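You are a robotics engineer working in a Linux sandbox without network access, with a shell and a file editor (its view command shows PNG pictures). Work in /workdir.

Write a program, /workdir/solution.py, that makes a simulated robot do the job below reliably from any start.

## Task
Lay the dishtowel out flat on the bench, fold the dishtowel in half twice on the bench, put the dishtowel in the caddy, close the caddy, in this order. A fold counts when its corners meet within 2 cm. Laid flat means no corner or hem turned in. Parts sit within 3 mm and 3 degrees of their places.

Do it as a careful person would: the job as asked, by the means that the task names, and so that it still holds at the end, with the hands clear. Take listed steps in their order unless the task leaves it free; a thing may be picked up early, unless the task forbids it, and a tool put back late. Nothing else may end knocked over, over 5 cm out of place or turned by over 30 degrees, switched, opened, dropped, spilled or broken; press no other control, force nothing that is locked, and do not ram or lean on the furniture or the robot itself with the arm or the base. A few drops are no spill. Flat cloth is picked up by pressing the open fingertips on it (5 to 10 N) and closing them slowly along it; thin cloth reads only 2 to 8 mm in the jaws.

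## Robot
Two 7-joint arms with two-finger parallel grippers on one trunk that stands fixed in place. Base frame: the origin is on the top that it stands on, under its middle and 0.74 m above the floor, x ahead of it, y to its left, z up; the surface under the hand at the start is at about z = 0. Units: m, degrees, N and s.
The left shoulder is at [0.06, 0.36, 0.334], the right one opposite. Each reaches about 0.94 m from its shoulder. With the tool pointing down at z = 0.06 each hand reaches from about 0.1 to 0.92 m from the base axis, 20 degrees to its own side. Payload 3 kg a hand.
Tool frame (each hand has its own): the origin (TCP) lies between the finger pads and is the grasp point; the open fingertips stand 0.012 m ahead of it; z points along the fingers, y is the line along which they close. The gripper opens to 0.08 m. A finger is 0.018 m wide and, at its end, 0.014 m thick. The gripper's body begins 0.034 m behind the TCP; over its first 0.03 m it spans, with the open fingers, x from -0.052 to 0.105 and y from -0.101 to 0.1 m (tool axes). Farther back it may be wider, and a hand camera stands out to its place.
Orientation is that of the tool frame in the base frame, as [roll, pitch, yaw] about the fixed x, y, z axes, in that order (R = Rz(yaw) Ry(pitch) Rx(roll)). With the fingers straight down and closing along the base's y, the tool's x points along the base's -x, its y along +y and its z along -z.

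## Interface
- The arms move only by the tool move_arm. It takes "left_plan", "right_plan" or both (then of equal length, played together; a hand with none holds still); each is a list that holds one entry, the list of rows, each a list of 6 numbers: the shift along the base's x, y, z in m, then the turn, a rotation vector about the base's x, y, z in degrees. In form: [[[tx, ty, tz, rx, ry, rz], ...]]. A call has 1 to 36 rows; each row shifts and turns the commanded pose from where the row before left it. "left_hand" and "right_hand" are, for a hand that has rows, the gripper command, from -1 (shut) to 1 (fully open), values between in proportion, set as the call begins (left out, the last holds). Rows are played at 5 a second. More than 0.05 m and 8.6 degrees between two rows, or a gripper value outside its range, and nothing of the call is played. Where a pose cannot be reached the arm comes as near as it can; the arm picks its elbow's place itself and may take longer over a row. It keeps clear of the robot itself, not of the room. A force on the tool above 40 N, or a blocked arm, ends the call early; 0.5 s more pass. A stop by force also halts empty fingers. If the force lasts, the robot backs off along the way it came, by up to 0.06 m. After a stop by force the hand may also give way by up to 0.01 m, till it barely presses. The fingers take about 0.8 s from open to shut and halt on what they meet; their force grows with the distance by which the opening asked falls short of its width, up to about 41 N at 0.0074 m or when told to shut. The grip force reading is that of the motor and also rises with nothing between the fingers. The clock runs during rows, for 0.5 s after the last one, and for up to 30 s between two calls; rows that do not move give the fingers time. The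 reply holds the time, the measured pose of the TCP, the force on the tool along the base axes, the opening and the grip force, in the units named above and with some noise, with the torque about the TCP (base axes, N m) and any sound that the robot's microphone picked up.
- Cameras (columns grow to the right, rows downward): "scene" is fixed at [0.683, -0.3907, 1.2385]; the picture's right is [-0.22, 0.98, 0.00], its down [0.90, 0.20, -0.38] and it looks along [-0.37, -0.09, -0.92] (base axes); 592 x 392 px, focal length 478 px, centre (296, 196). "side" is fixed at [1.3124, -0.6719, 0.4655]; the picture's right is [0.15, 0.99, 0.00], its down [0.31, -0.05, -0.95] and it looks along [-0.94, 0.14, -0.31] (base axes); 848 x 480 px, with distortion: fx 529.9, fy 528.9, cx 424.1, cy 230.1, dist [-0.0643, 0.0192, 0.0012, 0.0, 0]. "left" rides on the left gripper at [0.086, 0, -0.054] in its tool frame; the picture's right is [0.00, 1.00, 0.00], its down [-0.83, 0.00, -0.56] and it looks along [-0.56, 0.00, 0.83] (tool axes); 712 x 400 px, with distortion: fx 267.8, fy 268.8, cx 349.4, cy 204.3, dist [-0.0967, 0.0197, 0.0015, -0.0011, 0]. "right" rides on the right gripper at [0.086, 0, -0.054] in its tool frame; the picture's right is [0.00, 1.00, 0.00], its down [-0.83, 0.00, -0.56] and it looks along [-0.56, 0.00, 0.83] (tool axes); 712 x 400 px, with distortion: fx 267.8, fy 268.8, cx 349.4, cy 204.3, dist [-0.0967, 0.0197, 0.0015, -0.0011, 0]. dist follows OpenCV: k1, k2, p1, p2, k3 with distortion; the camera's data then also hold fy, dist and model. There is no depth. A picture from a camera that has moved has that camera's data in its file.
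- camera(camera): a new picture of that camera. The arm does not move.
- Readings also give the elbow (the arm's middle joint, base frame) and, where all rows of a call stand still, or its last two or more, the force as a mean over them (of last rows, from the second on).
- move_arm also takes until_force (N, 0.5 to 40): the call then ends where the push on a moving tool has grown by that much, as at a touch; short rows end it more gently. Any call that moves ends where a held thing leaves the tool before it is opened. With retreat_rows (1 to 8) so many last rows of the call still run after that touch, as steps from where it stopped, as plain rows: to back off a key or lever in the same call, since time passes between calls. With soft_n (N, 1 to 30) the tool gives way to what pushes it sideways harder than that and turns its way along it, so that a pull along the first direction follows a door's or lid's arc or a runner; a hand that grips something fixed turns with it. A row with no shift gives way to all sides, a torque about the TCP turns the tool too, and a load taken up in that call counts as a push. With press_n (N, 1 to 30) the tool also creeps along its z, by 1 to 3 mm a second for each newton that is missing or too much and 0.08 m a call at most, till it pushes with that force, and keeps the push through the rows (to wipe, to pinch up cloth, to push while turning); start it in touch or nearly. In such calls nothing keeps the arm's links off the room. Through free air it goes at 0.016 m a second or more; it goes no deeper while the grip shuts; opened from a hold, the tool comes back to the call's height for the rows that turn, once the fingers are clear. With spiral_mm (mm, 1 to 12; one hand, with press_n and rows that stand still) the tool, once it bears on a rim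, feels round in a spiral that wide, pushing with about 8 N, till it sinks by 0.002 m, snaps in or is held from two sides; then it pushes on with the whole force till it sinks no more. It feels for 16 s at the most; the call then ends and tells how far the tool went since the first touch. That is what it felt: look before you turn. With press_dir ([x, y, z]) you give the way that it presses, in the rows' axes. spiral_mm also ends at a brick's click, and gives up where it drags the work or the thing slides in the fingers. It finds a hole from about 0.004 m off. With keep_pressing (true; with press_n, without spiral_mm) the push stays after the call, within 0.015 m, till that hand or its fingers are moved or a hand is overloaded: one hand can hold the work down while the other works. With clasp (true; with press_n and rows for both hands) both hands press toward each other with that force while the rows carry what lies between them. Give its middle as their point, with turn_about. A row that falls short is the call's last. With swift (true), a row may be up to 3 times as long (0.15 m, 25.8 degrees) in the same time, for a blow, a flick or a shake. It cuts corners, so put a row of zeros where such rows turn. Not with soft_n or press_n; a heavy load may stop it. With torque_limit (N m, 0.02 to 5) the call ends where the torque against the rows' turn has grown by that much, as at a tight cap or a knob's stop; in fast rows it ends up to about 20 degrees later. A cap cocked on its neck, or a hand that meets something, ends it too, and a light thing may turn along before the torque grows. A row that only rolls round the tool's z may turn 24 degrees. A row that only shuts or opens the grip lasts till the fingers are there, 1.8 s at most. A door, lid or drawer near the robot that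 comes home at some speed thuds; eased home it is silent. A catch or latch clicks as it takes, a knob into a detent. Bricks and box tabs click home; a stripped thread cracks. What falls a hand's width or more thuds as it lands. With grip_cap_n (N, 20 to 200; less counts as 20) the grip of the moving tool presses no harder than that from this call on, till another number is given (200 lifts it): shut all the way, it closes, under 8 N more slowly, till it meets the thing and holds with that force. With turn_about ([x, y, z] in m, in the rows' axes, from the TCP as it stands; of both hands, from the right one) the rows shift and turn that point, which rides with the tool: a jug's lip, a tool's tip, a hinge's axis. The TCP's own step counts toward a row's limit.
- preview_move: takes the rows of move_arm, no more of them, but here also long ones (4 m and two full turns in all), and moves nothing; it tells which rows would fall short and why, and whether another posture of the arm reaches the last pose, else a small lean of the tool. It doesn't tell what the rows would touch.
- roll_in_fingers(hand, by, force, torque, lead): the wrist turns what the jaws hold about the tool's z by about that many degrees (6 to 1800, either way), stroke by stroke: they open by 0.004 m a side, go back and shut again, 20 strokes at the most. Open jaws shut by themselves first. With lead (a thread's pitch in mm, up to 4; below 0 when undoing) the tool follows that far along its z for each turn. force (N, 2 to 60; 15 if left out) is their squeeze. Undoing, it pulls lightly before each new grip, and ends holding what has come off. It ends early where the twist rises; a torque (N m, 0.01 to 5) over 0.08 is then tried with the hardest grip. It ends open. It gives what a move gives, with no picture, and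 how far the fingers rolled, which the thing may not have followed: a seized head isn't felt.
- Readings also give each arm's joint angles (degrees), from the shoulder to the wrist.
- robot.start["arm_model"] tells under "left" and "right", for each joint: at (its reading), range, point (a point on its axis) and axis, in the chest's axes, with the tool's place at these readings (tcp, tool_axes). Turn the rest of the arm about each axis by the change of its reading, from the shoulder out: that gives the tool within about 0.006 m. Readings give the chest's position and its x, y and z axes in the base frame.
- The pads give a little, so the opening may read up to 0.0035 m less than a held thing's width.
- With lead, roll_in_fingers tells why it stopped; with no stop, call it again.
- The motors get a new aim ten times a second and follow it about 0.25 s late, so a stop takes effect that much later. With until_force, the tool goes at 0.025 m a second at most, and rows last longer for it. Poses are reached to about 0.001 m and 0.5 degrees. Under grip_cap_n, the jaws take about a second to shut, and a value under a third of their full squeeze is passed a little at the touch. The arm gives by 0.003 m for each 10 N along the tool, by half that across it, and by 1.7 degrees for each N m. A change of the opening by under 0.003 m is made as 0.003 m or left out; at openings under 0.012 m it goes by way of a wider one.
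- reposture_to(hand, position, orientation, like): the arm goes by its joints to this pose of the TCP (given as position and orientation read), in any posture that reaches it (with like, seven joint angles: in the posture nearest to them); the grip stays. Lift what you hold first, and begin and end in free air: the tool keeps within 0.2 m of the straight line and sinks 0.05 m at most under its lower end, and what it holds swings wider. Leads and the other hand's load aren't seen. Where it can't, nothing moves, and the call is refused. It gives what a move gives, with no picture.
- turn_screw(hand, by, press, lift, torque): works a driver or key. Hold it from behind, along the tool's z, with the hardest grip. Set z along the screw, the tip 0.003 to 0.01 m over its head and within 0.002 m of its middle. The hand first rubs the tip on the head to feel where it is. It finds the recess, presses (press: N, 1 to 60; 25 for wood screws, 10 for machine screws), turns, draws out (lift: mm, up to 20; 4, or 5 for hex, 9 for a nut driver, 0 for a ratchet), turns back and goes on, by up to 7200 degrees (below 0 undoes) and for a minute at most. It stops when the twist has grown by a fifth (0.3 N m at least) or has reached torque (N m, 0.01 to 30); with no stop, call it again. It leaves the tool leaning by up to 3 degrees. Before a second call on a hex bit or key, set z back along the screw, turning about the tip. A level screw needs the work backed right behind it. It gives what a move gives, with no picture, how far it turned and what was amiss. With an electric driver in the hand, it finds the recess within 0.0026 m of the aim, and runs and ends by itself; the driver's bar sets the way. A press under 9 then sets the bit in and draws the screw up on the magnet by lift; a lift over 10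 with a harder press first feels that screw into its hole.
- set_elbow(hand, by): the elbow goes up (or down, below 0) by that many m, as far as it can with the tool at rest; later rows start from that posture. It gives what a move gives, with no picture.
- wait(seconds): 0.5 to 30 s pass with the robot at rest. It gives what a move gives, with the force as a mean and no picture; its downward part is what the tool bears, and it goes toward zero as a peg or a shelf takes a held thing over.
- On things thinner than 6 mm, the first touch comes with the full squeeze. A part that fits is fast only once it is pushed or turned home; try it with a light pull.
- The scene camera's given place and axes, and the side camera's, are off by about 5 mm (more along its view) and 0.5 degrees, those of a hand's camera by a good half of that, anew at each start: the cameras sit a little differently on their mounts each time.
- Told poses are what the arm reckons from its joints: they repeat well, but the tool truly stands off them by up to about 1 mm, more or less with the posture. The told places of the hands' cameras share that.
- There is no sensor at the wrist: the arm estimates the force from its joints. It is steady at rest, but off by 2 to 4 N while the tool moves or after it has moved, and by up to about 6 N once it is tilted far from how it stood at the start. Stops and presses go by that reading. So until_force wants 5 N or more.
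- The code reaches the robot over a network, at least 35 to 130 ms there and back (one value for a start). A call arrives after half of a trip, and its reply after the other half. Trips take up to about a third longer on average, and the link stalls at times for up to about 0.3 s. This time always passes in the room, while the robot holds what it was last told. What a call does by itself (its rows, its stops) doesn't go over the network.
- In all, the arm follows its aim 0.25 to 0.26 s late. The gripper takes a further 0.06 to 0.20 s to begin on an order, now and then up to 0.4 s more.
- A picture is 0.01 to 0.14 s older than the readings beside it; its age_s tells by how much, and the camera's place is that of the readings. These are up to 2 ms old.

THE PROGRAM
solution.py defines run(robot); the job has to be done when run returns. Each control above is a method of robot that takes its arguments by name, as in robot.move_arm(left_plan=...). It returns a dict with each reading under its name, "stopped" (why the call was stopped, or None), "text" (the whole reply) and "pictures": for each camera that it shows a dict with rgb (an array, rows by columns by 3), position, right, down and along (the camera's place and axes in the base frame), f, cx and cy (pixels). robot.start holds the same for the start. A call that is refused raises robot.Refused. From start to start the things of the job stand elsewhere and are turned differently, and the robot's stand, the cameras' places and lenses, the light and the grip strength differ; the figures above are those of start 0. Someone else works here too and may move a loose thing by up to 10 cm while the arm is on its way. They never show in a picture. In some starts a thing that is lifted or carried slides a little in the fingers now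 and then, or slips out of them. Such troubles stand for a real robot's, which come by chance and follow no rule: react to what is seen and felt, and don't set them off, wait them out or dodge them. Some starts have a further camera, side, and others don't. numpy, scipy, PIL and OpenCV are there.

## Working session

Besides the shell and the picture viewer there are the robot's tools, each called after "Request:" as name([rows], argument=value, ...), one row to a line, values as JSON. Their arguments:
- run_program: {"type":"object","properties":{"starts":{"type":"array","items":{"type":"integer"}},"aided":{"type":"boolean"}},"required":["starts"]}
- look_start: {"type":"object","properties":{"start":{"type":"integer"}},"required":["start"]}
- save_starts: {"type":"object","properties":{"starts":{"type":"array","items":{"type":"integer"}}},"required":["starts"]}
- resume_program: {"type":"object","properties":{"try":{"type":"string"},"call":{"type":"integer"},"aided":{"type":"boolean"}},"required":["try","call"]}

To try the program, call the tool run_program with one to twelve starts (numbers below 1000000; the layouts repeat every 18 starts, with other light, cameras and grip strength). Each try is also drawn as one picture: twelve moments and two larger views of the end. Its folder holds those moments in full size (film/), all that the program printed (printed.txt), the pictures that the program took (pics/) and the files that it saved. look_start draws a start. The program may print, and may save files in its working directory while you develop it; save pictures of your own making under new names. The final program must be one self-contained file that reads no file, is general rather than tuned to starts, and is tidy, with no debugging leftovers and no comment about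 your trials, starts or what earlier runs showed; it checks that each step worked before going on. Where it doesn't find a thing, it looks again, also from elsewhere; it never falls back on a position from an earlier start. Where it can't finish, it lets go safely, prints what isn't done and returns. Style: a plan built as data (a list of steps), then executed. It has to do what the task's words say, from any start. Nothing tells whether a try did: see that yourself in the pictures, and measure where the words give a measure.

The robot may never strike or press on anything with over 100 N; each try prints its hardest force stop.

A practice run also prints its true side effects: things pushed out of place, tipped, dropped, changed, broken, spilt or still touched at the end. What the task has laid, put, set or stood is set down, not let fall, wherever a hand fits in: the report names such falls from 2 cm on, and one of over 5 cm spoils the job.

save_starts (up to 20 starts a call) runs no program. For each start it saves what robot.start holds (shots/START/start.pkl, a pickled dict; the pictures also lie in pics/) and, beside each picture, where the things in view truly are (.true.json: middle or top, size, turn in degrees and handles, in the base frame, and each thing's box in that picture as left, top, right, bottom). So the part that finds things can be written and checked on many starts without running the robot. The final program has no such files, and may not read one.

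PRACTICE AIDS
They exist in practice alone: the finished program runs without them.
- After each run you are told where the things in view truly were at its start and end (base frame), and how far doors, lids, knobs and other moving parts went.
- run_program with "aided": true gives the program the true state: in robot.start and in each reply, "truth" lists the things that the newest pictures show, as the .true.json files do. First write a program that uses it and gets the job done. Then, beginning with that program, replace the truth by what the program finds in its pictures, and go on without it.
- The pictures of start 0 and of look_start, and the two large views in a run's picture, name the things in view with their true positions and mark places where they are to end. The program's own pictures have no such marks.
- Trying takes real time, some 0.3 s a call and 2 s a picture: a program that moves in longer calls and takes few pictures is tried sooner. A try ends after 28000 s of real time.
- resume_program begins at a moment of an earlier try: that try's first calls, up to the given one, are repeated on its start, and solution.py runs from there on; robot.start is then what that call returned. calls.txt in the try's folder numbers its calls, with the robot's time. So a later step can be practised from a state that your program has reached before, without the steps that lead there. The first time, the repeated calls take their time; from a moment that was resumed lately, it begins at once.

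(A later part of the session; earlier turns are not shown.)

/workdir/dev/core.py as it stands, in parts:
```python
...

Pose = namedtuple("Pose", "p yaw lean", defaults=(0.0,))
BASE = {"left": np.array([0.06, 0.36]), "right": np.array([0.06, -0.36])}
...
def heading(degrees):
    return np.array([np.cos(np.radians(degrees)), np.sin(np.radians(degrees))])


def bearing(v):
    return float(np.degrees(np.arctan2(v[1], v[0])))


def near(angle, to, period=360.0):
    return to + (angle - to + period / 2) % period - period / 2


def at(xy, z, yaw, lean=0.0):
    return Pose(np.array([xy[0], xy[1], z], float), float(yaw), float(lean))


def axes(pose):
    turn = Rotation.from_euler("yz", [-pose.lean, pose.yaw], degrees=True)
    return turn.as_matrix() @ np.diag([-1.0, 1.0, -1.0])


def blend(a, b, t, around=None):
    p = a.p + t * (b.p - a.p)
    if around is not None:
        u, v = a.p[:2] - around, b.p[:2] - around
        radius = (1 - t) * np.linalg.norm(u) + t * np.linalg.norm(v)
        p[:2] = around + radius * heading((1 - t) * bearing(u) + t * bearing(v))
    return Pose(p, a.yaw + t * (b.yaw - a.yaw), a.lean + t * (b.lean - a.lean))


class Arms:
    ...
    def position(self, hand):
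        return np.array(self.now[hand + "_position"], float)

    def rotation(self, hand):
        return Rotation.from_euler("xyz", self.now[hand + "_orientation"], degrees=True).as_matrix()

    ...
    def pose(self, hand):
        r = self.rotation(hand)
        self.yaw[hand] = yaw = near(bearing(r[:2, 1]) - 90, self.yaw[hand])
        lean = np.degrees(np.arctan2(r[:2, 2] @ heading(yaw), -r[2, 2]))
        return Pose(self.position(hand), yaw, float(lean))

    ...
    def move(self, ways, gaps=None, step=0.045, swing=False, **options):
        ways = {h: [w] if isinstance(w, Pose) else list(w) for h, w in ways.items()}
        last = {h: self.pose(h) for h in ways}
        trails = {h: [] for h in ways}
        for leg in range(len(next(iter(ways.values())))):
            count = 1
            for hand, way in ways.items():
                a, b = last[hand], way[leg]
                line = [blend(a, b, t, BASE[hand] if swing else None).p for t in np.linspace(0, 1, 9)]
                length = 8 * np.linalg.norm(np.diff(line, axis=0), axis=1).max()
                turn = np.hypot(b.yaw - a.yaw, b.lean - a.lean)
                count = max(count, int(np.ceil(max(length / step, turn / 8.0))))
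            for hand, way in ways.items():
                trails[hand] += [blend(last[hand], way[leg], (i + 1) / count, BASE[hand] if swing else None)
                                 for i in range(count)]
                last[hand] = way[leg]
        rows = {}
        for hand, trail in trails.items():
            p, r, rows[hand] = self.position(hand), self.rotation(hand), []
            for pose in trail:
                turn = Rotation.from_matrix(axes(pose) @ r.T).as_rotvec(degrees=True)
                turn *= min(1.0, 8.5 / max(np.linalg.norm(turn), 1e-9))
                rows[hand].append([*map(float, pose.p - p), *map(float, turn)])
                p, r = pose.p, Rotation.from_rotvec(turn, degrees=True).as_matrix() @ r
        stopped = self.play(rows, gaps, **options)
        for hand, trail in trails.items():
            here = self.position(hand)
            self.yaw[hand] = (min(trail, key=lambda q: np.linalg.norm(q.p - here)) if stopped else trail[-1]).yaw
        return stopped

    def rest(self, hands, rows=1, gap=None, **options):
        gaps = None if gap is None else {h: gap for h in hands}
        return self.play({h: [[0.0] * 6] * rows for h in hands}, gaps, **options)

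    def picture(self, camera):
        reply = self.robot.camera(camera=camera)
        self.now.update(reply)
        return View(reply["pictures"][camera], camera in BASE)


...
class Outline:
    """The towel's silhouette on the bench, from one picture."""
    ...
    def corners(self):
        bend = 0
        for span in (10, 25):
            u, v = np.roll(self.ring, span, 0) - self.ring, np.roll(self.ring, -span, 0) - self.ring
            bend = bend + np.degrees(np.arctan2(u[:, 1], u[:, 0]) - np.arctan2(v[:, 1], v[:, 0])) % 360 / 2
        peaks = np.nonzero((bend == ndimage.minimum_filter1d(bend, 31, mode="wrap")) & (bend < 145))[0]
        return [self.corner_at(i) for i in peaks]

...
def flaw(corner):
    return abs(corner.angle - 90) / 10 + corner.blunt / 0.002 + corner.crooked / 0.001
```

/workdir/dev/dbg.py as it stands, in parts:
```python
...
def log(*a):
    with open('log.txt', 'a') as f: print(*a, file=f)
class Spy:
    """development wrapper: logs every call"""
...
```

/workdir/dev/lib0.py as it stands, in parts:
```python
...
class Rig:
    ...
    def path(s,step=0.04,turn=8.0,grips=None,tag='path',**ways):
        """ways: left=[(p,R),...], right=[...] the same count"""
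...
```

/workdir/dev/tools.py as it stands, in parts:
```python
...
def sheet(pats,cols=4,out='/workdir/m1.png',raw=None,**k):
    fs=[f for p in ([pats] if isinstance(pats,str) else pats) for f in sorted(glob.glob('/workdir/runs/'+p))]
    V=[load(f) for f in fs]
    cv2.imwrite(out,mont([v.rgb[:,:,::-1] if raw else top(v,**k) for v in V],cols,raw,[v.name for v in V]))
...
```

```bash
cd /workdir; cat dev/dbg.py; cat dev/tools.py; cat dev/e1.py; cat dev/e2.py; cat mont.py
```

```text
import time as _time, pickle as _pickle, json as _json
_T0 = _time.time()
def log(*a):
    with open('log.txt', 'a') as f: print(*a, file=f)
class Spy:
    """development wrapper: logs every call"""
    def __init__(s, robot):
        s._r = robot; s.start = robot.start; s.Refused = robot.Refused; s.n = 0; s.truth = robot.start.get('truth'); s.t = robot.start['time']
    def thing(s, name='dishtowel'):
        t = s.truth
        if isinstance(t, dict): t = t['things']
        for x in t or []:
            if x['name'] == name: return x
    def __getattr__(s, name):
        def call(**k):
            r = getattr(s._r, name)(**k); s.n += 1
            if r.get('truth'): s.truth = r['truth']
            s.t = r.get('time', s.t)
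            head = f"[{s.n} t={s.t:.1f} rt={_time.time()-_T0:.0f}]"
            if name == 'camera':
                t = s.thing()
                log(head, 'pic', k['camera'], *([t['own_corners'], t['lies_open'], t['top_z']] if t else []))
                p = r['pictures'][k['camera']]
                cv2.imwrite(f"v{s.n:03d}_{k['camera']}.png", np.ascontiguousarray(p['rgb'][:, :, ::-1]))
                _json.dump({**{a: np.asarray(b).tolist() for a, b in p.items() if a != 'rgb'}, 'truth': s.truth,
                            'now': {a: b for a, b in r.items() if a.endswith(('_position', '_orientation', '_gap'))}},
                           open(f"v{s.n:03d}_{k['camera']}.json", 'w'))
            elif name == 'preview_move': log(head, r['text'])
            else:
                hs = [h for h in ('left', 'right') if h + '_plan' in k or k.get('hand') == h] or ['left', 'right']
                o = {a: b for a, b in k.items() if not a.endswith('_plan')}
                extra = [l for l in r['text'].split('\n') if l and not l.startswith(('time', 'left', 'right', 'chest', 'stopped'))]
                log(head, *[f"{h[0].upper()}{np.round(r[h+'_position'],3).tolist()} F{r[h+'_contact_force'][2]} g{r[h+'_finger_gap']*1000:.1f}/{r[h+'_finger_force']:.0f}" for h in hs],
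                    ' '.join(f'{a}={b:.2f}' if isinstance(b,float) else f'{a}={b}' for a, b in o.items()), ('STOP ' + r['stopped'][8:75]) if r['stopped'] else '', *extra)
                if r['stopped'] and 'as much as' not in r['stopped']: log('    joints', *[r[h+'_joint angles'] for h in hs])
            return r
        return call
def layout(s): return int(np.linalg.norm(np.array([[0.088, -0.811], [0.083, -0.719], [0.108, -0.677], [0.064, -0.778], [0.073, -0.829], [0.11, -0.911], [0.093, -0.714], [0.111, -0.711], [0.051, -0.827], [0.06, -0.843], [0.062, -0.774], [0.089, -0.807], [0.055, -0.812], [0.094, -0.846], [0.07, -0.833], [0.103, -0.791], [0.065, -0.84], [0.091, -0.832]]) - s.thing()['centre'][:2], axis=1).argmin())
import sys,glob,json,re,os
sys.path.insert(0,'/workdir');sys.path.insert(0,'/workdir/dev')
from core import *
from mont import mont
def load(f):
    p=json.load(open(f[:-4]+'.json'));p['rgb']=cv2.imread(f)[:,:,::-1].copy()
    v=View(p,f.endswith(('left.png','right.png')));v.truth=p.get('truth');v.now=p.get('now');v.name=re.sub(r'.*runs/|start','',f)[:-4];return v
def thing(v,name='dishtowel'):
    t=v.truth
    if isinstance(t,dict): t=t['things']
    for x in t or []:
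        if x['name']==name: return x
def top(v,box=(.12,.58,-.75,-.1),cell=.0015,gain=True):
    im=np.ascontiguousarray(v.topview(*box,cell=cell)[:,:,::-1])
    if gain: im=np.clip(im*(170/max(np.percentile(im,80),1)),0,255).astype(np.uint8)
    t=thing(v)
    if t:
        for i,c in enumerate(t['own_corners']):
            q=v.on_level(v.project(np.array([c])),CLOTH)[0]
            q=(int((q[1]-box[2])/cell),int((q[0]-box[0])/cell));cv2.circle(im,q,2,(0,0,255),-1);cv2.putText(im,str(i),(q[0]+3,q[1]),0,.4,(255,0,0))
    return im
def sheet(pats,cols=4,out='/workdir/m1.png',raw=None,**k):
    fs=[f for p in ([pats] if isinstance(pats,str) else pats) for f in sorted(glob.glob('/workdir/runs/'+p))]
    V=[load(f) for f in fs]
    cv2.imwrite(out,mont([v.rgb[:,:,::-1] if raw else top(v,**k) for v in V],cols,raw,[v.name for v in V]))
def draw(v,box=(.12,.58,-.75,-.1),cell=.0015):
    im=top(v,box,cell);o=Outline(v)
    px=lambda q:(int((q[1]-box[2])/cell),int((q[0]-box[0])/cell))
    if o.area>0:
        cv2.polylines(im,[np.array([px(q) for q in o.ring])],True,(0,255,0),1)
        for c in o.corners():
            cv2.line(im,px(c.tip),px(c.tip+.02*c.inward),(255,0,255));cv2.putText(im,'%.0f/%.1f'%(c.angle,flaw(c)),px(c.tip),0,.4,(0,0,0))
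    return im
def sheet2(pats,cols=4,out='/workdir/m1.png',**k):
    V=[load(f) for p in ([pats] if isinstance(pats,str) else pats) for f in sorted(glob.glob('/workdir/runs/'+p))]
    cv2.imwrite(out,mont([draw(v,**k) for v in V],cols,None,[v.name for v in V]))
def lifted(q, z): return q._replace(p=np.array([q.p[0], q.p[1], z]))
def pinch(a, poses, gap=0.05, f=8):
    up = lambda z: {h: lifted(q, z) for h, q in poses.items()}
    a.move({h: [lifted(q, .09), lifted(q, .03)] for h, q in poses.items()}, {h: gap for h in poses}, swing=True)
    a.move(up(0.008), step=0.005, until_force=5)
    a.rest(poses, 1, gap=0, press_n=f)
def facing(hand, spot, inward):
    return near(bearing(inward), bearing(spot - BASE[hand]) + (30 if hand == 'right' else -30), 180)
def unfold(s, a, ID):
    t = s.thing(); c = np.array(t['centre'][:2])
    a.move({'right': [at(c + [0.03, 0.0], 0.28, -60, -25)], 'left': at([.45, .15], .3, -80, 40)}, swing=True)
    o = Outline(a.picture('right'))
    K = o.corners()
    if ID % 2: K = [k for k in K if k.tip[1] > o.centre[1]]
    K = [k for k in K if k.tip[1] > -0.96]
    k = min(K, key=flaw); p, d = o.pinch_spot(k, 0.055)
    log('first', k, p)
    yaw = near(bearing(d), -90, 180)
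    pinch(a, {'right': at(p, 0, yaw)}, 0.055)
    a.move({'right': [at(p + 0.03 * d, 0.2, yaw), at([.25, -.62], .35, -60), at([.38, -.4], .5, 0), at([.38, -.2], .5, 0),
                      at([.38, -.22], .44, 0), at([.38, -.42], .24, 0), at([.38, -.66], .14, 0)]})
    a.move({'left': at([.40, -.2], .28, -80, -15)})
    o = Outline(a.picture('left'))
    k = o.farthest(a.position('right')); p, d = o.pinch_spot(k, 0.05)
    log('tip', k, p)
    pinch(a, {'left': at(p, 0, facing('left', p, d), 0)})
    a.move({'left': [lifted(a.pose('left'), .15), at([.46, -.2], .32, -90)], 'right': [at([.38, -.62], .22, 0), at([.46, -.53], .32, 0)]})
    a.move({'left': at([.46, -.2], .32, -90), 'right': at([.46, -.68], .32, 0)}, until_force=6, step=0.01)
    yl, yr = a.position('left')[1], a.position('right')[1] + 0.008
    log('span', yl - yr)
    a.picture('side')
    way = [(.52, .3), (.52, .2), (.40, .1), (.26, .05)]
    a.move({'left': [at([x, yl], z, -90) for x, z in way], 'right': [at([x, yr], z, 0) for x, z in way]}, step=0.04)
    a.move({'right': lifted(a.pose('right'), .03)})
    a.rest(['right'], 1, gap=0.06)
    a.move({'right': [at([.26, yr - .02], .15, 0), at([.44, -.48], .28, 0, -22)]})
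    o = Outline(a.picture('right'))
    here = a.position('left')[:2]
    K = o.corners()
    for k in K: log('  cand', k.tip.round(3), 'flaw %.1f' % flaw(k), 'dist %.3f' % np.linalg.norm(k.tip - here))
    k = min(K, key=lambda k: flaw(k) + abs(np.linalg.norm(k.tip - here) - 0.36) / 0.008); p, d = o.pinch_spot(k, 0.05)
    yaw = facing('right', p, d)
    pinch(a, {'right': at(p, 0, yaw)})
    a.move({'left': [at([.36, -.24], .2, -90), at([.5, -.26], .34, -90)], 'right': [at([.44, -.5], .2, yaw), at([.5, -.54], .34, 45)]})
    a.move({'left': at([.5, -.26], .34, -90), 'right': at([.5, -.68], .34, 45)}, until_force=6, step=0.01)
    span = a.position('left')[1] - a.position('right')[1] - 0.008
    log('span', span)
    a.picture('side')
    yl, yr = -.42 + span / 2, -.42 - span / 2
    way = [(.6, .32), (.6, .16), (.48, .07), (.24, .035)]
    a.move({'left': [at([x, yl], z, -45) for x, z in way], 'right': [at([x, yr], z, 45) for x, z in way]}, step=0.04)
    a.picture('side')
    a.rest(['left', 'right'], 1, gap=0.05)
    a.move({'left': [at([.22, yl + .02], .12, -45), at([.42, .05], .3, -60)], 'right': [at([.22, yr - .02], .12, 45), at([.44, -.42], .32, 0, -22)]})
    a.picture('right')
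def run(robot):
    s = Spy(robot); a = Arms(s); ID = layout(s)
    unfold(s, a, ID)
def lifted(q, z): return q._replace(p=np.array([q.p[0], q.p[1], z]))
def run(robot):
    s = Spy(robot); a = Arms(s); a.yaw['left'] = -90
    log(robot.preview_move(left_plan=[[[0.3,-0.2,0,0,0,0]]])['text'])
    for depth, gap, turn, f in [(0.04, .05, 0, 8), (0.055, .065, 0, 8), (0.045, .06, 90, 8), (0.02, .06, 90, 8)]:
        a.move({'right': at([.46, -.44], .25, 0, -22)})
        o = Outline(a.picture('right'))
        c = np.array(s.thing()['own_corners'][3][:2])
        k = min(o.corners(), key=lambda k: np.linalg.norm(k.tip - c))
        p = k.tip + depth * k.inward; yaw = near(bearing(k.inward), 0, 180) + turn
        log('TEST', depth, gap, turn, f, k.tip, c)
        a.move({'right': [at(p, .08, yaw), at(p, .024, yaw)]}, {'right': gap})
        a.move({'right': at(p, .008, yaw)}, step=0.005, until_force=5)
        a.picture('right')
        a.rest(['right'], 1, gap=0.025, press_n=f)
        a.picture('right')
        a.rest(['right'], 1, gap=0, press_n=f)
        log(a.now['text'][-300:])
        a.picture('right')
        a.move({'right': at(p, .12, yaw)})
        a.picture('right')
        a.move({'right': at(p, .018, yaw)})
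        a.rest(['right'], 1, gap=gap)
        a.move({'right': at(p, .08, yaw)})
import sys,cv2,numpy as np
def mont(ims,cols,w=None,labels=None):
    if w: ims=[cv2.resize(i,(w,int(i.shape[0]*w/i.shape[1])),interpolation=cv2.INTER_AREA if w<i.shape[1] else cv2.INTER_CUBIC) for i in ims]
    H=max(i.shape[0] for i in ims);W=max(i.shape[1] for i in ims)
    rows=(len(ims)+cols-1)//cols
    out=np.zeros((rows*H,cols*W,3),np.uint8)
    for k,i in enumerate(ims):
        r,c=divmod(k,cols)
        out[r*H:r*H+i.shape[0],c*W:c*W+i.shape[1]]=i
        if labels: cv2.putText(out,str(labels[k]),(c*W+4,r*H+16),0,0.5,(0,0,255),1,cv2.LINE_AA)
    return out
if __name__=='__main__':
    out,cols,w=sys.argv[1],int(sys.argv[2]),int(sys.argv[3])
    fs=sys.argv[4:]
    cv2.imwrite(out,mont([cv2.imread(f) for f in fs],cols,w,[f[-28:] for f in fs]))
```

View /workdir/start0/pics/000_scene.png

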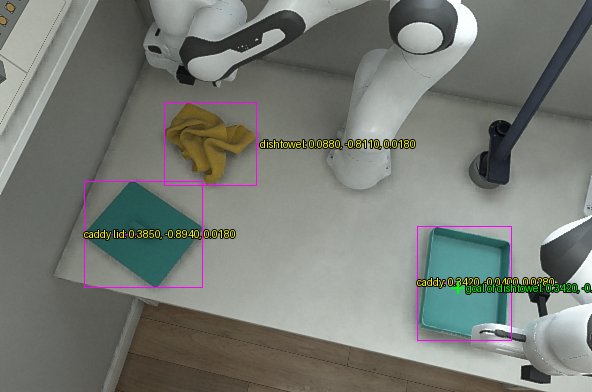

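View /workdir/start0/pics/000_side.png

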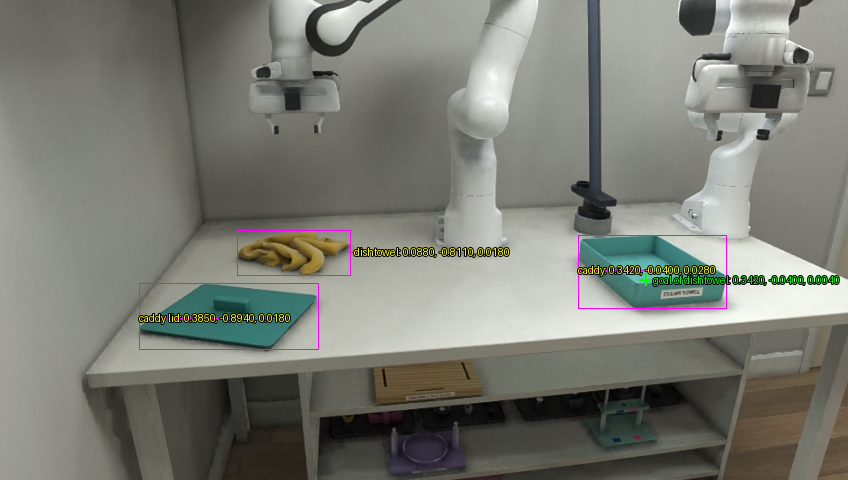

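```bash
cd /workdir; ls runs/006_start4 runs/006_start4/*/ | head -80; cat runs/006_start4/log.txt; cat shots/0/pics/*scene*.true.json 2>/dev/null | head -c 2500; ls shots/0 shots/0/pics
```

```text
runs/006_start4:
calls.txt
film
film.png
log.txt
pics
printed.txt
solution.py
v002_right.json
v002_right.png
v009_left.json
v009_left.png
v015_side.json
v015_side.png
v020_right.json
v020_right.png
v026_side.json
v026_side.png
v028_side.json
v028_side.png
v031_right.json
v031_right.png

runs/006_start4/film/:
00_0s.png
01_5s.png
02_17s.png
03_23s.png
04_30s.png
05_37s.png
06_43s.png
07_50s.png
08_55s.png
09_64s.png
10_73s.png
11_73s.png

runs/006_start4/pics/:
000_left.json
000_left.png
000_right.json
000_right.png
000_scene.json
000_scene.png
000_side.json
000_side.png
002_right.json
002_right.png
011_left.json
011_left.png
020_side.json
020_side.png
026_right.json
026_right.png
035_side.json
035_side.png
037_side.json
037_side.png
041_right.json
041_right.png
[1 t=3.0 rt=4] L[0.45, 0.15, 0.299] F1.3 g80.0/0 R[0.102, -0.829, 0.28] F-2.3 g80.0/0  
[2 t=3.0 rt=5] pic right [[0.091, -0.906, 0.003], [0.182, -0.76, 0.003], [-0.011, -0.741, 0.003], [-0.015, -0.953, 0.003]] 0.31 0.054
first Corner(tip=array([ 0.04033017, -0.71367899]), inward=array([-0.19778546, -0.98024533]), angle=107.34496740512009, blunt=np.float64(0.003437745063037731), crooked=np.float64(0.002280663652594671)) [ 0.03329069 -0.75305468]
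[3 t=5.4 rt=10] R[0.034, -0.753, 0.03] F0.8 g55.0/0 right_hand=0.38 
[4 t=6.9 rt=17] R[0.034, -0.754, 0.022] F4.5 g55.0/0 until_force=5 STOP in row 4 (right hand): the force on the tool changed by as much as 
[5 t=8.8 rt=27] R[0.033, -0.754, 0.021] F7.5 g8.6/22 right_hand=-1.00 press_n=8 
[6 t=16.6 rt=73] R[0.38, -0.499, 0.203] F-1.2 g7.4/20  
[7 t=18.0 rt=81] R[0.38, -0.66, 0.136] F0.0 g7.6/20  
[8 t=20.2 rt=92] L[0.4, -0.2, 0.28] F-0.8 g80.0/0  
[9 t=20.2 rt=94] pic left [[0.388, -0.292, 0.003], [0.364, -0.524, 0.005], [0.383, -0.667, 0.081], [0.377, -0.454, 0.003]] 0.38 0.141
tip Corner(tip=array([ 0.38986258, -0.29294186]), inward=array([ 0.17462233, -0.98463549]), angle=87.38734457423251, blunt=np.float64(0.002357536656977013), crooked=np.float64(0.0003228916693676054)) [ 0.39723907 -0.33428902]
[10 t=22.6 rt=104] L[0.397, -0.334, 0.031] F0.0 g50.0/0 left_hand=0.25 
[11 t=24.1 rt=112] L[0.398, -0.336, 0.017] F2.0 g50.0/0 until_force=5 STOP in row 5 (left hand): the force on the tool changed by as much as w
[12 t=29.7 rt=145] L[0.398, -0.336, 0.016] F7.7 g6.6/12 left_hand=-1.00 press_n=8 
[13 t=32.1 rt=157] L[0.459, -0.198, 0.315] F-0.3 g6.2/11 R[0.459, -0.53, 0.32] F-0.2 g7.6/19  
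[14 t=37.1 rt=177] L[0.46, -0.202, 0.319] F-0.8 g4.0/27 R[0.461, -0.629, 0.32] F-0.8 g8.0/20 until_force=6 STOP in row 12 (right hand): the force on the tool changed by as much as
span 0.4196
[15 t=37.1 rt=180] pic side [[0.453, -0.162, 0.297], [0.469, -0.51, 0.127], [0.467, -0.62, 0.265], [0.471, -0.381, 0.117]] 0.13 0.325
[16 t=40.4 rt=194] L[0.261, -0.202, 0.05] F0.6 g4.0/26 R[0.258, -0.621, 0.05] F-2.3 g7.8/20  
[17 t=41.2 rt=197] R[0.259, -0.621, 0.031] F1.5 g7.6/20  
[18 t=43.0 rt=207] R[0.259, -0.621, 0.031] F-1.1 g59.8/0 right_hand=0.50 
[19 t=45.7 rt=224] R[0.44, -0.481, 0.28] F-1.7 g59.8/0  
[20 t=45.7 rt=226] pic right [[0.256, -0.159, 0.033], [0.425, -0.51, 0.003], [0.273, -0.606, 0.019], [0.454, -0.366, 0.003]] 0.55 0.046
  cand [ 0.231 -0.647] flaw 3.5 dist 0.448
  cand [ 0.423 -0.508] flaw 2.1 dist 0.348
  cand [ 0.452 -0.364] flaw 1.8 dist 0.252
  cand [ 0.267 -0.16 ] flaw 13.3 dist 0.041
  cand [ 0.243 -0.17 ] flaw 16.6 dist 0.035
[21 t=47.9 rt=239] R[0.384, -0.502, 0.03] F1.0 g49.8/0 right_hand=0.25 
[22 t=49.5 rt=249] R[0.384, -0.503, 0.017] F2.5 g49.8/0 until_force=5 STOP in row 5 (right hand): the force on the tool changed by as much as 
[23 t=55.1 rt=272] R[0.383, -0.503, 0.016] F8.0 g4.2/8 right_hand=-1.00 press_n=8 
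[24 t=58.2 rt=284] L[0.5, -0.26, 0.34] F0.6 g4.0/26 R[0.501, -0.539, 0.338] F-0.7 g0.0/21  STOP in row 12 (right hand): the held thing left the tool; the commanded
    joints [49.0, 45.8, 11.2, 49.3, -8.0, 85.5, -32.5] [-21.9, -12.4, -0.2, 131.6, -0.4, 60.9, -67.1]
[25 t=64.5 rt=302] L[0.5, -0.26, 0.34] F0.4 g4.0/26 R[0.5, -0.681, 0.34] F-0.5 g0.0/21 until_force=6 
span 0.41269999999999996
[26 t=64.5 rt=304] pic side [[0.495, -0.219, 0.323], [0.555, -0.234, -0.021], [0.545, -0.356, 0.003], [0.444, -0.246, 0.079]] 0.12 0.336
[27 t=66.3 rt=311] L[0.582, -0.22, 0.322] F-0.2 g3.8/26 R[0.6, -0.625, 0.32] F-0.1 g0.0/21  
[28 t=66.3 rt=313] pic side [[0.554, -0.19, 0.308], [0.597, -0.262, -0.038], [0.543, -0.358, 0.003], [0.55, -0.204, 0.058]] 0.14 0.318
[29 t=67.6 rt=319] L[0.582, -0.22, 0.323] F0.3 g50.0/0 R[0.6, -0.626, 0.32] F-0.2 g49.8/0 left_hand=0.25 right_hand=0.25 
[30 t=73.3 rt=328] L[0.42, 0.049, 0.3] F0.1 g50.0/0 R[0.44, -0.42, 0.32] F-1.5 g49.8/0  
[31 t=73.3 rt=330] pic right [[0.506, -0.293, -0.737], [0.594, -0.278, -0.7], [0.759, -0.302, -0.737], [0.434, -0.196, -0.723]] 0.29 -0.685
{"time_s": 0.0, "things": [{"name": "dishtowel", "centre": [0.088, -0.811, 0.018], "corners": [[0.211, -0.769, 0.003], [0.038, -0.671, 0.004], [-0.042, -0.906, 0.004], [0.084, -0.935, 0.007]], "top_z": 0.053, "own_corners": [[0.085, -0.896, 0.003], [0.211, -0.769, 0.003], [0.028, -0.698, 0.003], [-0.042, -0.906, 0.004]], "lies_open": 0.32, "box": [164, 102, 256, 185]}, {"name": "bench", "top": [0.152, -0.335, 0.0], "size": [1.49, 0.78], "yaw": 90.0}, {"name": "towel box", "top": [0.342, -0.04, 0.004], "size": [0.194, 0.254], "yaw": 90.0}, {"name": "caddy lid", "centre": [0.385, -0.894, 0.018], "size": [0.2, 0.26, 0.036], "yaw": 159.0, "tilt": 0, "foot_top_z": [0.0, 0.036], "box": [84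, 181, 202, 287]}, {"name": "caddy", "centre": [0.342, -0.04, 0.028], "size": [0.2, 0.26, 0.055], "yaw": 90.0, "tilt": 0, "foot_top_z": [0.0, 0.055], "box": [417, 226, 511, 340]}]}shots/0:
pics
start.pkl

shots/0/pics:
000_left.json
000_left.png
000_left.true.json
000_right.json
000_right.png
000_right.true.json
000_scene.json
000_scene.png
000_scene.true.json
000_side.json
000_side.png
000_side.true.json
```

```bash
cd /workdir; python3 - <<'E'
s=open('dev/core.py').read()
s=s.replace('Pose = namedtuple("Pose", "p yaw lean", defaults=(0.0,))','Pose = namedtuple("Pose", "p yaw lean roll")')
s=s.replace('''def at(xy, z, yaw, lean=0.0):
    return Pose(np.array([xy[0], xy[1], z], float), float(yaw), float(lean))''','''def at(xy, z, yaw, lean=0.0, roll=0.0):
    return Pose(np.array([xy[0], xy[1], z], float), float(yaw), float(lean), float(roll))''')
s=s.replace('''Rotation.from_euler("yz", [-pose.lean, pose.yaw], degrees=True)''','''Rotation.from_euler("yxz", [-pose.lean, pose.roll, pose.yaw], degrees=True)''')
s=s.replace('''    return Pose(p, a.yaw + t * (b.yaw - a.yaw), a.lean + t * (b.lean - a.lean))''','''    return Pose(p, *(u + t * (v - u) for u, v in zip(a[1:], b[1:])))''')
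s=s.replace('''        r = self.rotation(hand)
        self.yaw[hand] = yaw = near(bearing(r[:2, 1]) - 90, self.yaw[hand])
        lean = np.degrees(np.arctan2(r[:2, 2] @ heading(yaw), -r[2, 2]))
        return Pose(self.position(hand), yaw, float(lean))''','''        turn = Rotation.from_matrix(self.rotation(hand) @ np.diag([-1.0, 1.0, -1.0]))
        pitch, roll, yaw = turn.as_euler("yxz", degrees=True)
        self.yaw[hand] = near(yaw, self.yaw[hand])
        return Pose(self.position(hand), self.yaw[hand], -pitch, roll)''')
s=s.replace("turn = np.hypot(b.yaw - a.yaw, b.lean - a.lean)","turn = np.linalg.norm(np.subtract(b[1:], a[1:]))")
open('dev/core.py','w').write(s)
s=open('dev/dbg.py').read()
s=s.replace("not l.startswith(('time', 'left', 'right', 'chest', 'stopped'))","not l.startswith(('time', 'left_', 'right_', 'chest', 'stopped'))")
open('dev/dbg.py','w').write(s)
E
cat > dev/e3.py <<'E'
def lifted(q, z): return q._replace(p=np.array([q.p[0], q.p[1], z]))
def pinch(a, poses, gap=0.06, f=8):
    up = lambda z: {h: lifted(q, z) for h, q in poses.items()}
    a.move({h: [lifted(q, .09), lifted(q, .026)] for h, q in poses.items()}, {h: gap for h in poses}, swing=True)
    a.move(up(0.008), step=0.005, until_force=5)
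    a.rest(poses, 1, gap=0, press_n=f)
def run(robot):
    s = Spy(robot); a = Arms(s); a.yaw['left'] = -90
    log(os.getcwd())
    o = Outline(a.picture('right'))
    here = a.position('left')[:2]
    k = min(o.corners(), key=lambda k: flaw(k) + abs(np.linalg.norm(k.tip - here) - 0.36) / 0.008)
    p = k.tip + 0.04 * k.inward
    yaw = near(bearing(k.inward) + 90, 45, 180)
    log(k, yaw)
    pinch(a, {'right': at(p, 0, yaw)})
    a.picture('right')
    a.move({'left': [at([.36, -.22], .2, -90), at([.5, -.22], .34, -90, 20)], 'right': [at([.44, -.48], .2, yaw), at([.5, -.51], .34, 30)]})
    a.move({'left': at([.5, -.22], .34, -90, 20), 'right': at([.5, -.64], .34, 30)}, until_force=5, step=0.01)
    span = a.position('left')[1] - a.position('right')[1] - 0.008
    log('span', span)
    a.picture('side'); a.picture('right')
    yl, yr = -.41 + span / 2, -.41 - span / 2
    way = [(.58, .33, 25), (.58, .16, 25), (.48, .07, 15), (.25, .035, 0)]
    a.move({'left': [at([x, yl], z, -60, l) for x, z, l in way[:2]], 'right': [at([x, yr], z, 30) for x, z, l in way[:2]]}, step=0.04)
    a.picture('side')
    a.move({'left': [at([x, yl], z, -60, l) for x, z, l in way[2:]], 'right': [at([x, yr], z, 30) for x, z, l in way[2:]]}, step=0.04)
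    a.picture('side'); a.picture('scene')
    a.rest(['left', 'right'], 1, gap=0.06)
    a.move({'left': [at([.23, yl + .02], .12, -60), at([.42, .05], .3, -60)], 'right': [at([.23, yr - .02], .12, 30), at([.40, -.42], .32, 0, -22)]})
    a.picture('right'); a.picture('side')
import os
E
cat dev/core.py dev/dbg.py dev/e3.py > solution.py; python3 -c "
import sys;sys.path.insert(0,'dev')
from core import *
q=at([0,0],0,30,20,5);print(axes(q).round(2))
t=Rotation.from_matrix(axes(q)@np.diag([-1,1,-1.]));print(t.as_euler('yxz',degrees=True))"
```

```text
[[-0.83 -0.5   0.26]
 [-0.44  0.86  0.24]
 [-0.34  0.09 -0.94]]
[-20.   5.  30.]
```

Request:
resume_program(try="runs/006_start4", call=20, aided=true)

```text
start 4: the program ran to its end; ended at 73 s after 18 calls; force stops 0; side effects: none; picture: runs/008_start4/film.png
truly, at the start (base frame, m): dishtowel middle [0.073, -0.829, 0.018], its own corners [[0.091, -0.906, 0.003], [0.182, -0.76, 0.003], [-0.011, -0.741, 0.003], [-0.015, -0.953, 0.003]], 31% lying open; bench top [0.152, -0.335, 0.0], turned 90.0 degrees; towel box top [0.342, -0.04, 0.004], turned 90.0 degrees; caddy lid middle [0.376, -0.8, 0.018], turned 20.0 degrees; caddy middle [0.342, -0.04, 0.028], turned 90.0 degrees
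truly, at the end (base frame, m): dishtowel middle [0.295, -0.443, 0.011], its own corners [[0.24, -0.199, 0.003], [0.265, -0.594, 0.009], [0.473, -0.611, 0.004], [0.363, -0.458, 0.018]], 40% lying open; bench top [0.152, -0.335, 0.0], turned 90.0 degrees; towel box top [0.342, -0.04, 0.004], turned 90.0 degrees; caddy lid middle [0.376, -0.8, 0.018], turned 20.0 degrees; caddy middle [0.342, -0.04, 0.028], turned 90.0 degrees
```

```bash
cd /workdir; cat runs/008_start4/log.txt; python3 -c "
import sys;sys.path.insert(0,'dev')
from tools import *
sheet('008*/v*.png',3,raw=600)"
```

```text
/workdir/runs/008_start4
[1 t=45.7 rt=3] pic right [[0.256, -0.159, 0.033], [0.425, -0.51, 0.003], [0.273, -0.606, 0.019], [0.454, -0.366, 0.003]] 0.55 0.046
Corner(tip=array([ 0.4225822 , -0.50816486]), inward=array([-0.98912647,  0.14706745]), angle=92.2329589550618, blunt=np.float64(0.0027390241103688842), crooked=np.float64(0.0004692735251448183)) 81.54298104529255
[2 t=49.2 rt=24] R[0.383, -0.502, 0.026] F0.4 g59.8/0 right_hand=0.50  right joints allow a turn about the tool's z of: [280.0, -150.0]
[3 t=50.5 rt=33] R[0.384, -0.503, 0.018] F4.1 g59.8/0 until_force=5 STOP in row 4 (right hand): the force on the tool changed by as much as  right joints allow a turn about the tool's z of: [280.0, -150.0]
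[4 t=56.1 rt=64] R[0.384, -0.503, 0.018] F7.7 g4.8/6 right_hand=-1.00 press_n=8  right joints allow a turn about the tool's z of: [280.0, -150.0]
[5 t=56.1 rt=65] pic right [[0.256, -0.159, 0.033], [0.397, -0.507, 0.002], [0.282, -0.607, 0.018], [0.467, -0.359, 0.003]] 0.52 0.046
[6 t=59.2 rt=81] L[0.5, -0.22, 0.339] F-0.1 g4.0/26 R[0.499, -0.51, 0.338] F-0.5 g3.6/3   left joints allow a turn about the tool's z of: [190.0, -170.0] right joints allow a turn about the tool's z of: [170.0, -160.0]
[7 t=63.5 rt=101] L[0.498, -0.223, 0.339] F0.1 g4.0/26 R[0.5, -0.594, 0.339] F-0.2 g4.0/4 until_force=5 STOP in row 10 (right hand): the force on the tool changed by as much as left joints allow a turn about the tool's z of: [190.0, -170.0] right joints allow a turn about the tool's z of: [180.0, -150.0]
span 0.36240000000000006
[8 t=63.5 rt=103] pic side [[0.493, -0.192, 0.306], [0.493, -0.597, 0.309], [0.461, -0.624, 0.082], [0.5, -0.466, 0.215]] 0.15 0.34
[9 t=63.5 rt=105] pic right [[0.493, -0.192, 0.306], [0.493, -0.596, 0.309], [0.46, -0.623, 0.081], [0.495, -0.467, 0.217]] 0.15 0.34
[10 t=66.1 rt=117] L[0.581, -0.228, 0.161] F0.6 g3.6/26 R[0.58, -0.592, 0.16] F0.1 g3.6/3   left joints allow a turn about the tool's z of: [220.0, -160.0] right joints allow a turn about the tool's z of: [210.0, -190.0]
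[11 t=66.1 rt=119] pic side [[0.562, -0.207, 0.126], [0.576, -0.599, 0.131], [0.532, -0.635, 0.003], [0.586, -0.465, 0.027]] 0.18 0.165
[12 t=68.8 rt=134] L[0.25, -0.228, 0.035] F-1.0 g3.6/26 R[0.249, -0.59, 0.035] F-0.6 g3.6/3   left joints allow a turn about the tool's z of: [260.0, -130.0] right joints allow a turn about the tool's z of: [250.0, -180.0]
[13 t=68.8 rt=137] pic side [[0.226, -0.201, 0.011], [0.253, -0.597, 0.015], [0.473, -0.611, 0.004], [0.364, -0.457, 0.018]] 0.38 0.037
[14 t=68.8 rt=138] pic scene [[0.226, -0.201, 0.011], [0.254, -0.597, 0.015], [0.473, -0.611, 0.004], [0.364, -0.457, 0.018]] 0.38 0.037
[15 t=70.3 rt=145] L[0.25, -0.227, 0.035] F-0.8 g60.2/0 R[0.25, -0.591, 0.035] F-0.4 g59.8/0 left_hand=0.50 right_hand=0.50  left joints allow a turn about the tool's z of: [260.0, -130.0] right joints allow a turn about the tool's z of: [250.0, -180.0]
[16 t=73.1 rt=149] L[0.42, 0.05, 0.3] F-0.6 g60.2/0 R[0.4, -0.42, 0.32] F-1.6 g59.8/0   left joints allow a turn about the tool's z of: [190.0, -140.0] right joints allow a turn about the tool's z of: [190.0, -200.0]
[17 t=73.1 rt=150] pic right [[0.24, -0.199, 0.003], [0.265, -0.594, 0.009], [0.473, -0.611, 0.004], [0.363, -0.458, 0.018]] 0.4 0.035
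[18 t=73.1 rt=151] pic side [[0.24, -0.199, 0.003], [0.265, -0.594, 0.009], [0.473, -0.611, 0.004], [0.363, -0.458, 0.018]] 0.4 0.035
```

View /workdir/m1.png

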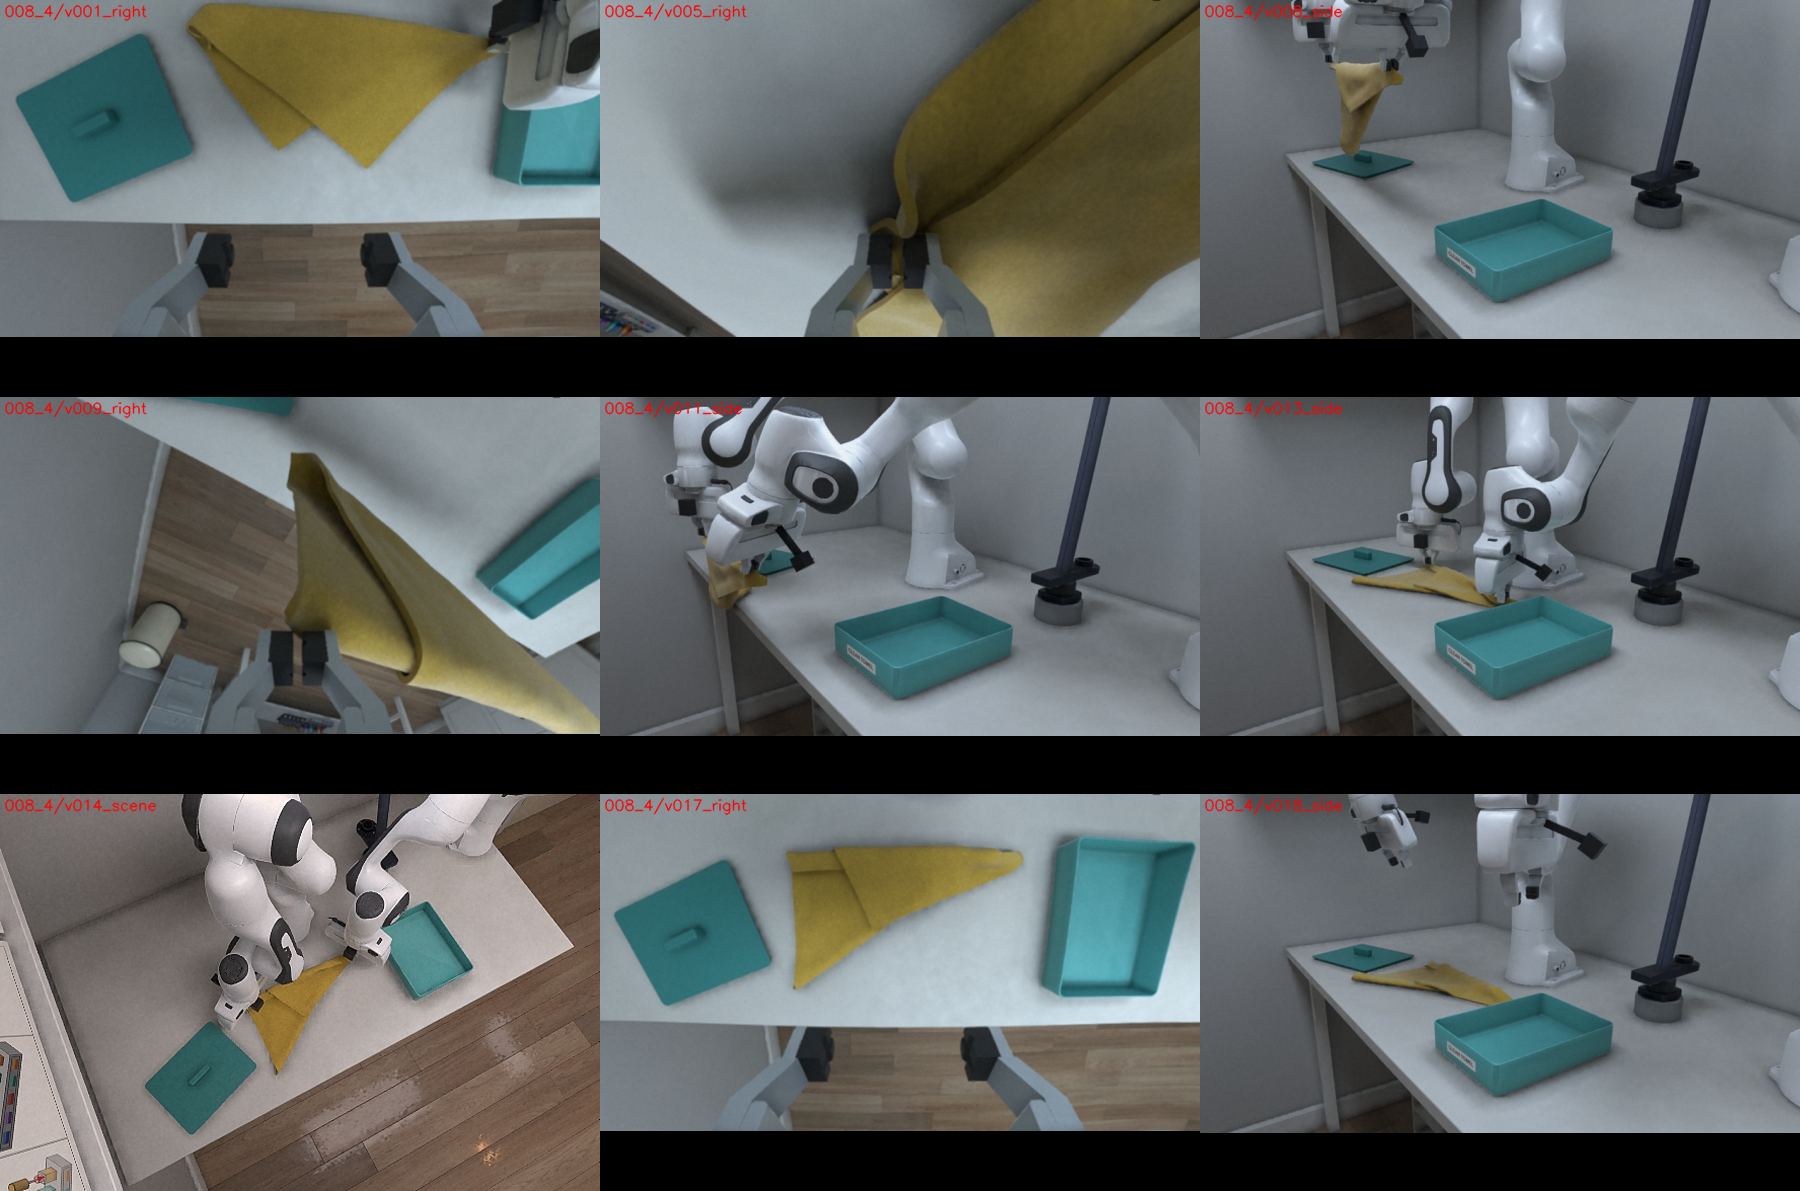

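```bash
cd /workdir; cut -c1-150 runs/008_start4/calls.txt | tail -22
sed -i "s/not l.startswith(('time', 'left_', 'right_', 'chest', 'stopped'))/not l.startswith(('time', 'left_', 'right_', 'chest', 'stopped')) and 'joints allow' not in l/" dev/dbg.py
cat > dev/e3.py <<'E'
def run(robot):
    s = Spy(robot); a = Arms(s); a.yaw['left'] = -90
    a.rest(['right'], 1, gap=0)
    a.move({'left': [at([.46, -.22], .13, -90, 0)], 'right': [at([.46, -.45], .40, 30)]})
    a.picture('side')
    a.move({'left': [at([.46, -.22], .10, -90, 0)], 'right': [at([.46, -.34], .44, 0)]})
    a.rest(['right'], 2)
    a.picture('side'); a.picture('right')
    a.move({'left': [at([.46, -.22], .2, -90, 0), at([.5, -.22], .34, -90, 20)], 'right': [at([.46, -.48], .44, 30), at([.5, -.58], .34, 30)]})
    a.picture('side'); a.picture('right')
E
cat dev/core.py dev/dbg.py dev/e3.py > solution.py
```

```text
17 41.2 s move_arm
18 43.0 s move_arm
19 45.7 s move_arm
20 45.7 s camera
21 45.8 s camera
22 49.2 s move_arm
23 50.5 s move_arm
24 56.1 s move_arm
25 56.2 s camera
26 59.2 s move_arm
27 63.5 s move_arm
28 63.6 s camera
29 63.7 s camera
30 66.1 s move_arm
31 66.2 s camera
32 68.8 s move_arm
33 68.8 s camera
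34 68.9 s camera
35 70.3 s move_arm
36 73.1 s move_arm
37 73.1 s camera
38 73.2 s camera
```

Request:
resume_program(try="runs/008_start4", call=27, aided=true)

```text
start 4: the program ran to its end; ended at 71 s after 10 calls; force stops 0; side effects: hand towel is still touched; picture: runs/009_start4/film.png
truly, at the start (base frame, m): dishtowel middle [0.073, -0.829, 0.018], its own corners [[0.091, -0.906, 0.003], [0.182, -0.76, 0.003], [-0.011, -0.741, 0.003], [-0.015, -0.953, 0.003]], 31% lying open; bench top [0.152, -0.335, 0.0], turned 90.0 degrees; towel box top [0.342, -0.04, 0.004], turned 90.0 degrees; caddy lid middle [0.376, -0.8, 0.018], turned 20.0 degrees; caddy middle [0.342, -0.04, 0.028], turned 90.0 degrees
truly, at the end (base frame, m): dishtowel middle [0.511, -0.271, 0.127], its own corners [[0.495, -0.187, 0.31], [0.601, -0.227, 0.004], [0.548, -0.414, 0.003], [0.493, -0.227, 0.079]], 17% lying open; bench top [0.152, -0.335, 0.0], turned 90.0 degrees; towel box top [0.342, -0.04, 0.004], turned 90.0 degrees; caddy lid middle [0.376, -0.8, 0.018], turned 20.0 degrees; caddy middle [0.342, -0.04, 0.028], turned 90.0 degrees
```

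```bash
cd /workdir; cat runs/009_start4/log.txt; python3 -c "
import sys;sys.path.insert(0,'dev')
from tools import *
sheet('009*/v*.png',3,raw=560)"
```

```text
[1 t=64.3 rt=75] R[0.5, -0.594, 0.339] F-0.2 g4.0/4 right_hand=-1.00 
[2 t=65.9 rt=81] L[0.46, -0.22, 0.132] F2.8 g4.0/26 R[0.46, -0.45, 0.4] F-1.9 g3.6/4  
[3 t=65.9 rt=82] pic side [[0.453, -0.184, 0.106], [0.457, -0.462, 0.372], [0.412, -0.345, 0.171], [0.455, -0.434, 0.221]] 0.17 0.395
[4 t=67.4 rt=89] L[0.461, -0.219, 0.099] F0.9 g4.0/26 R[0.46, -0.341, 0.441] F-0.1 g0.0/20  STOP in row 4 (right hand): the held thing left the tool; the commanded 
    joints [47.2, 44.2, 9.7, 88.8, -9.2, 47.7, -29.4] [-18.8, -30.4, 17.3, 131.2, 9.0, 78.2, -5.9]
[5 t=68.4 rt=94] R[0.46, -0.341, 0.441] F-0.2 g0.0/20  
[6 t=68.4 rt=96] pic side [[0.454, -0.179, 0.079], [0.428, -0.277, 0.046], [0.331, -0.25, 0.003], [0.467, -0.352, 0.005]] 0.21 0.096
[7 t=68.4 rt=98] pic right [[0.454, -0.179, 0.079], [0.428, -0.277, 0.046], [0.331, -0.25, 0.003], [0.467, -0.352, 0.005]] 0.21 0.096
[8 t=70.7 rt=108] L[0.5, -0.22, 0.341] F-0.7 g3.8/26 R[0.5, -0.58, 0.34] F0.2 g0.0/20  
[9 t=70.7 rt=110] pic side [[0.495, -0.187, 0.31], [0.602, -0.229, 0.0], [0.548, -0.414, 0.003], [0.499, -0.231, 0.079]] 0.17 0.339
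[10 t=70.7 rt=111] pic right [[0.495, -0.187, 0.31], [0.601, -0.226, 0.004], [0.548, -0.414, 0.003], [0.493, -0.227, 0.079]] 0.17 0.339
```

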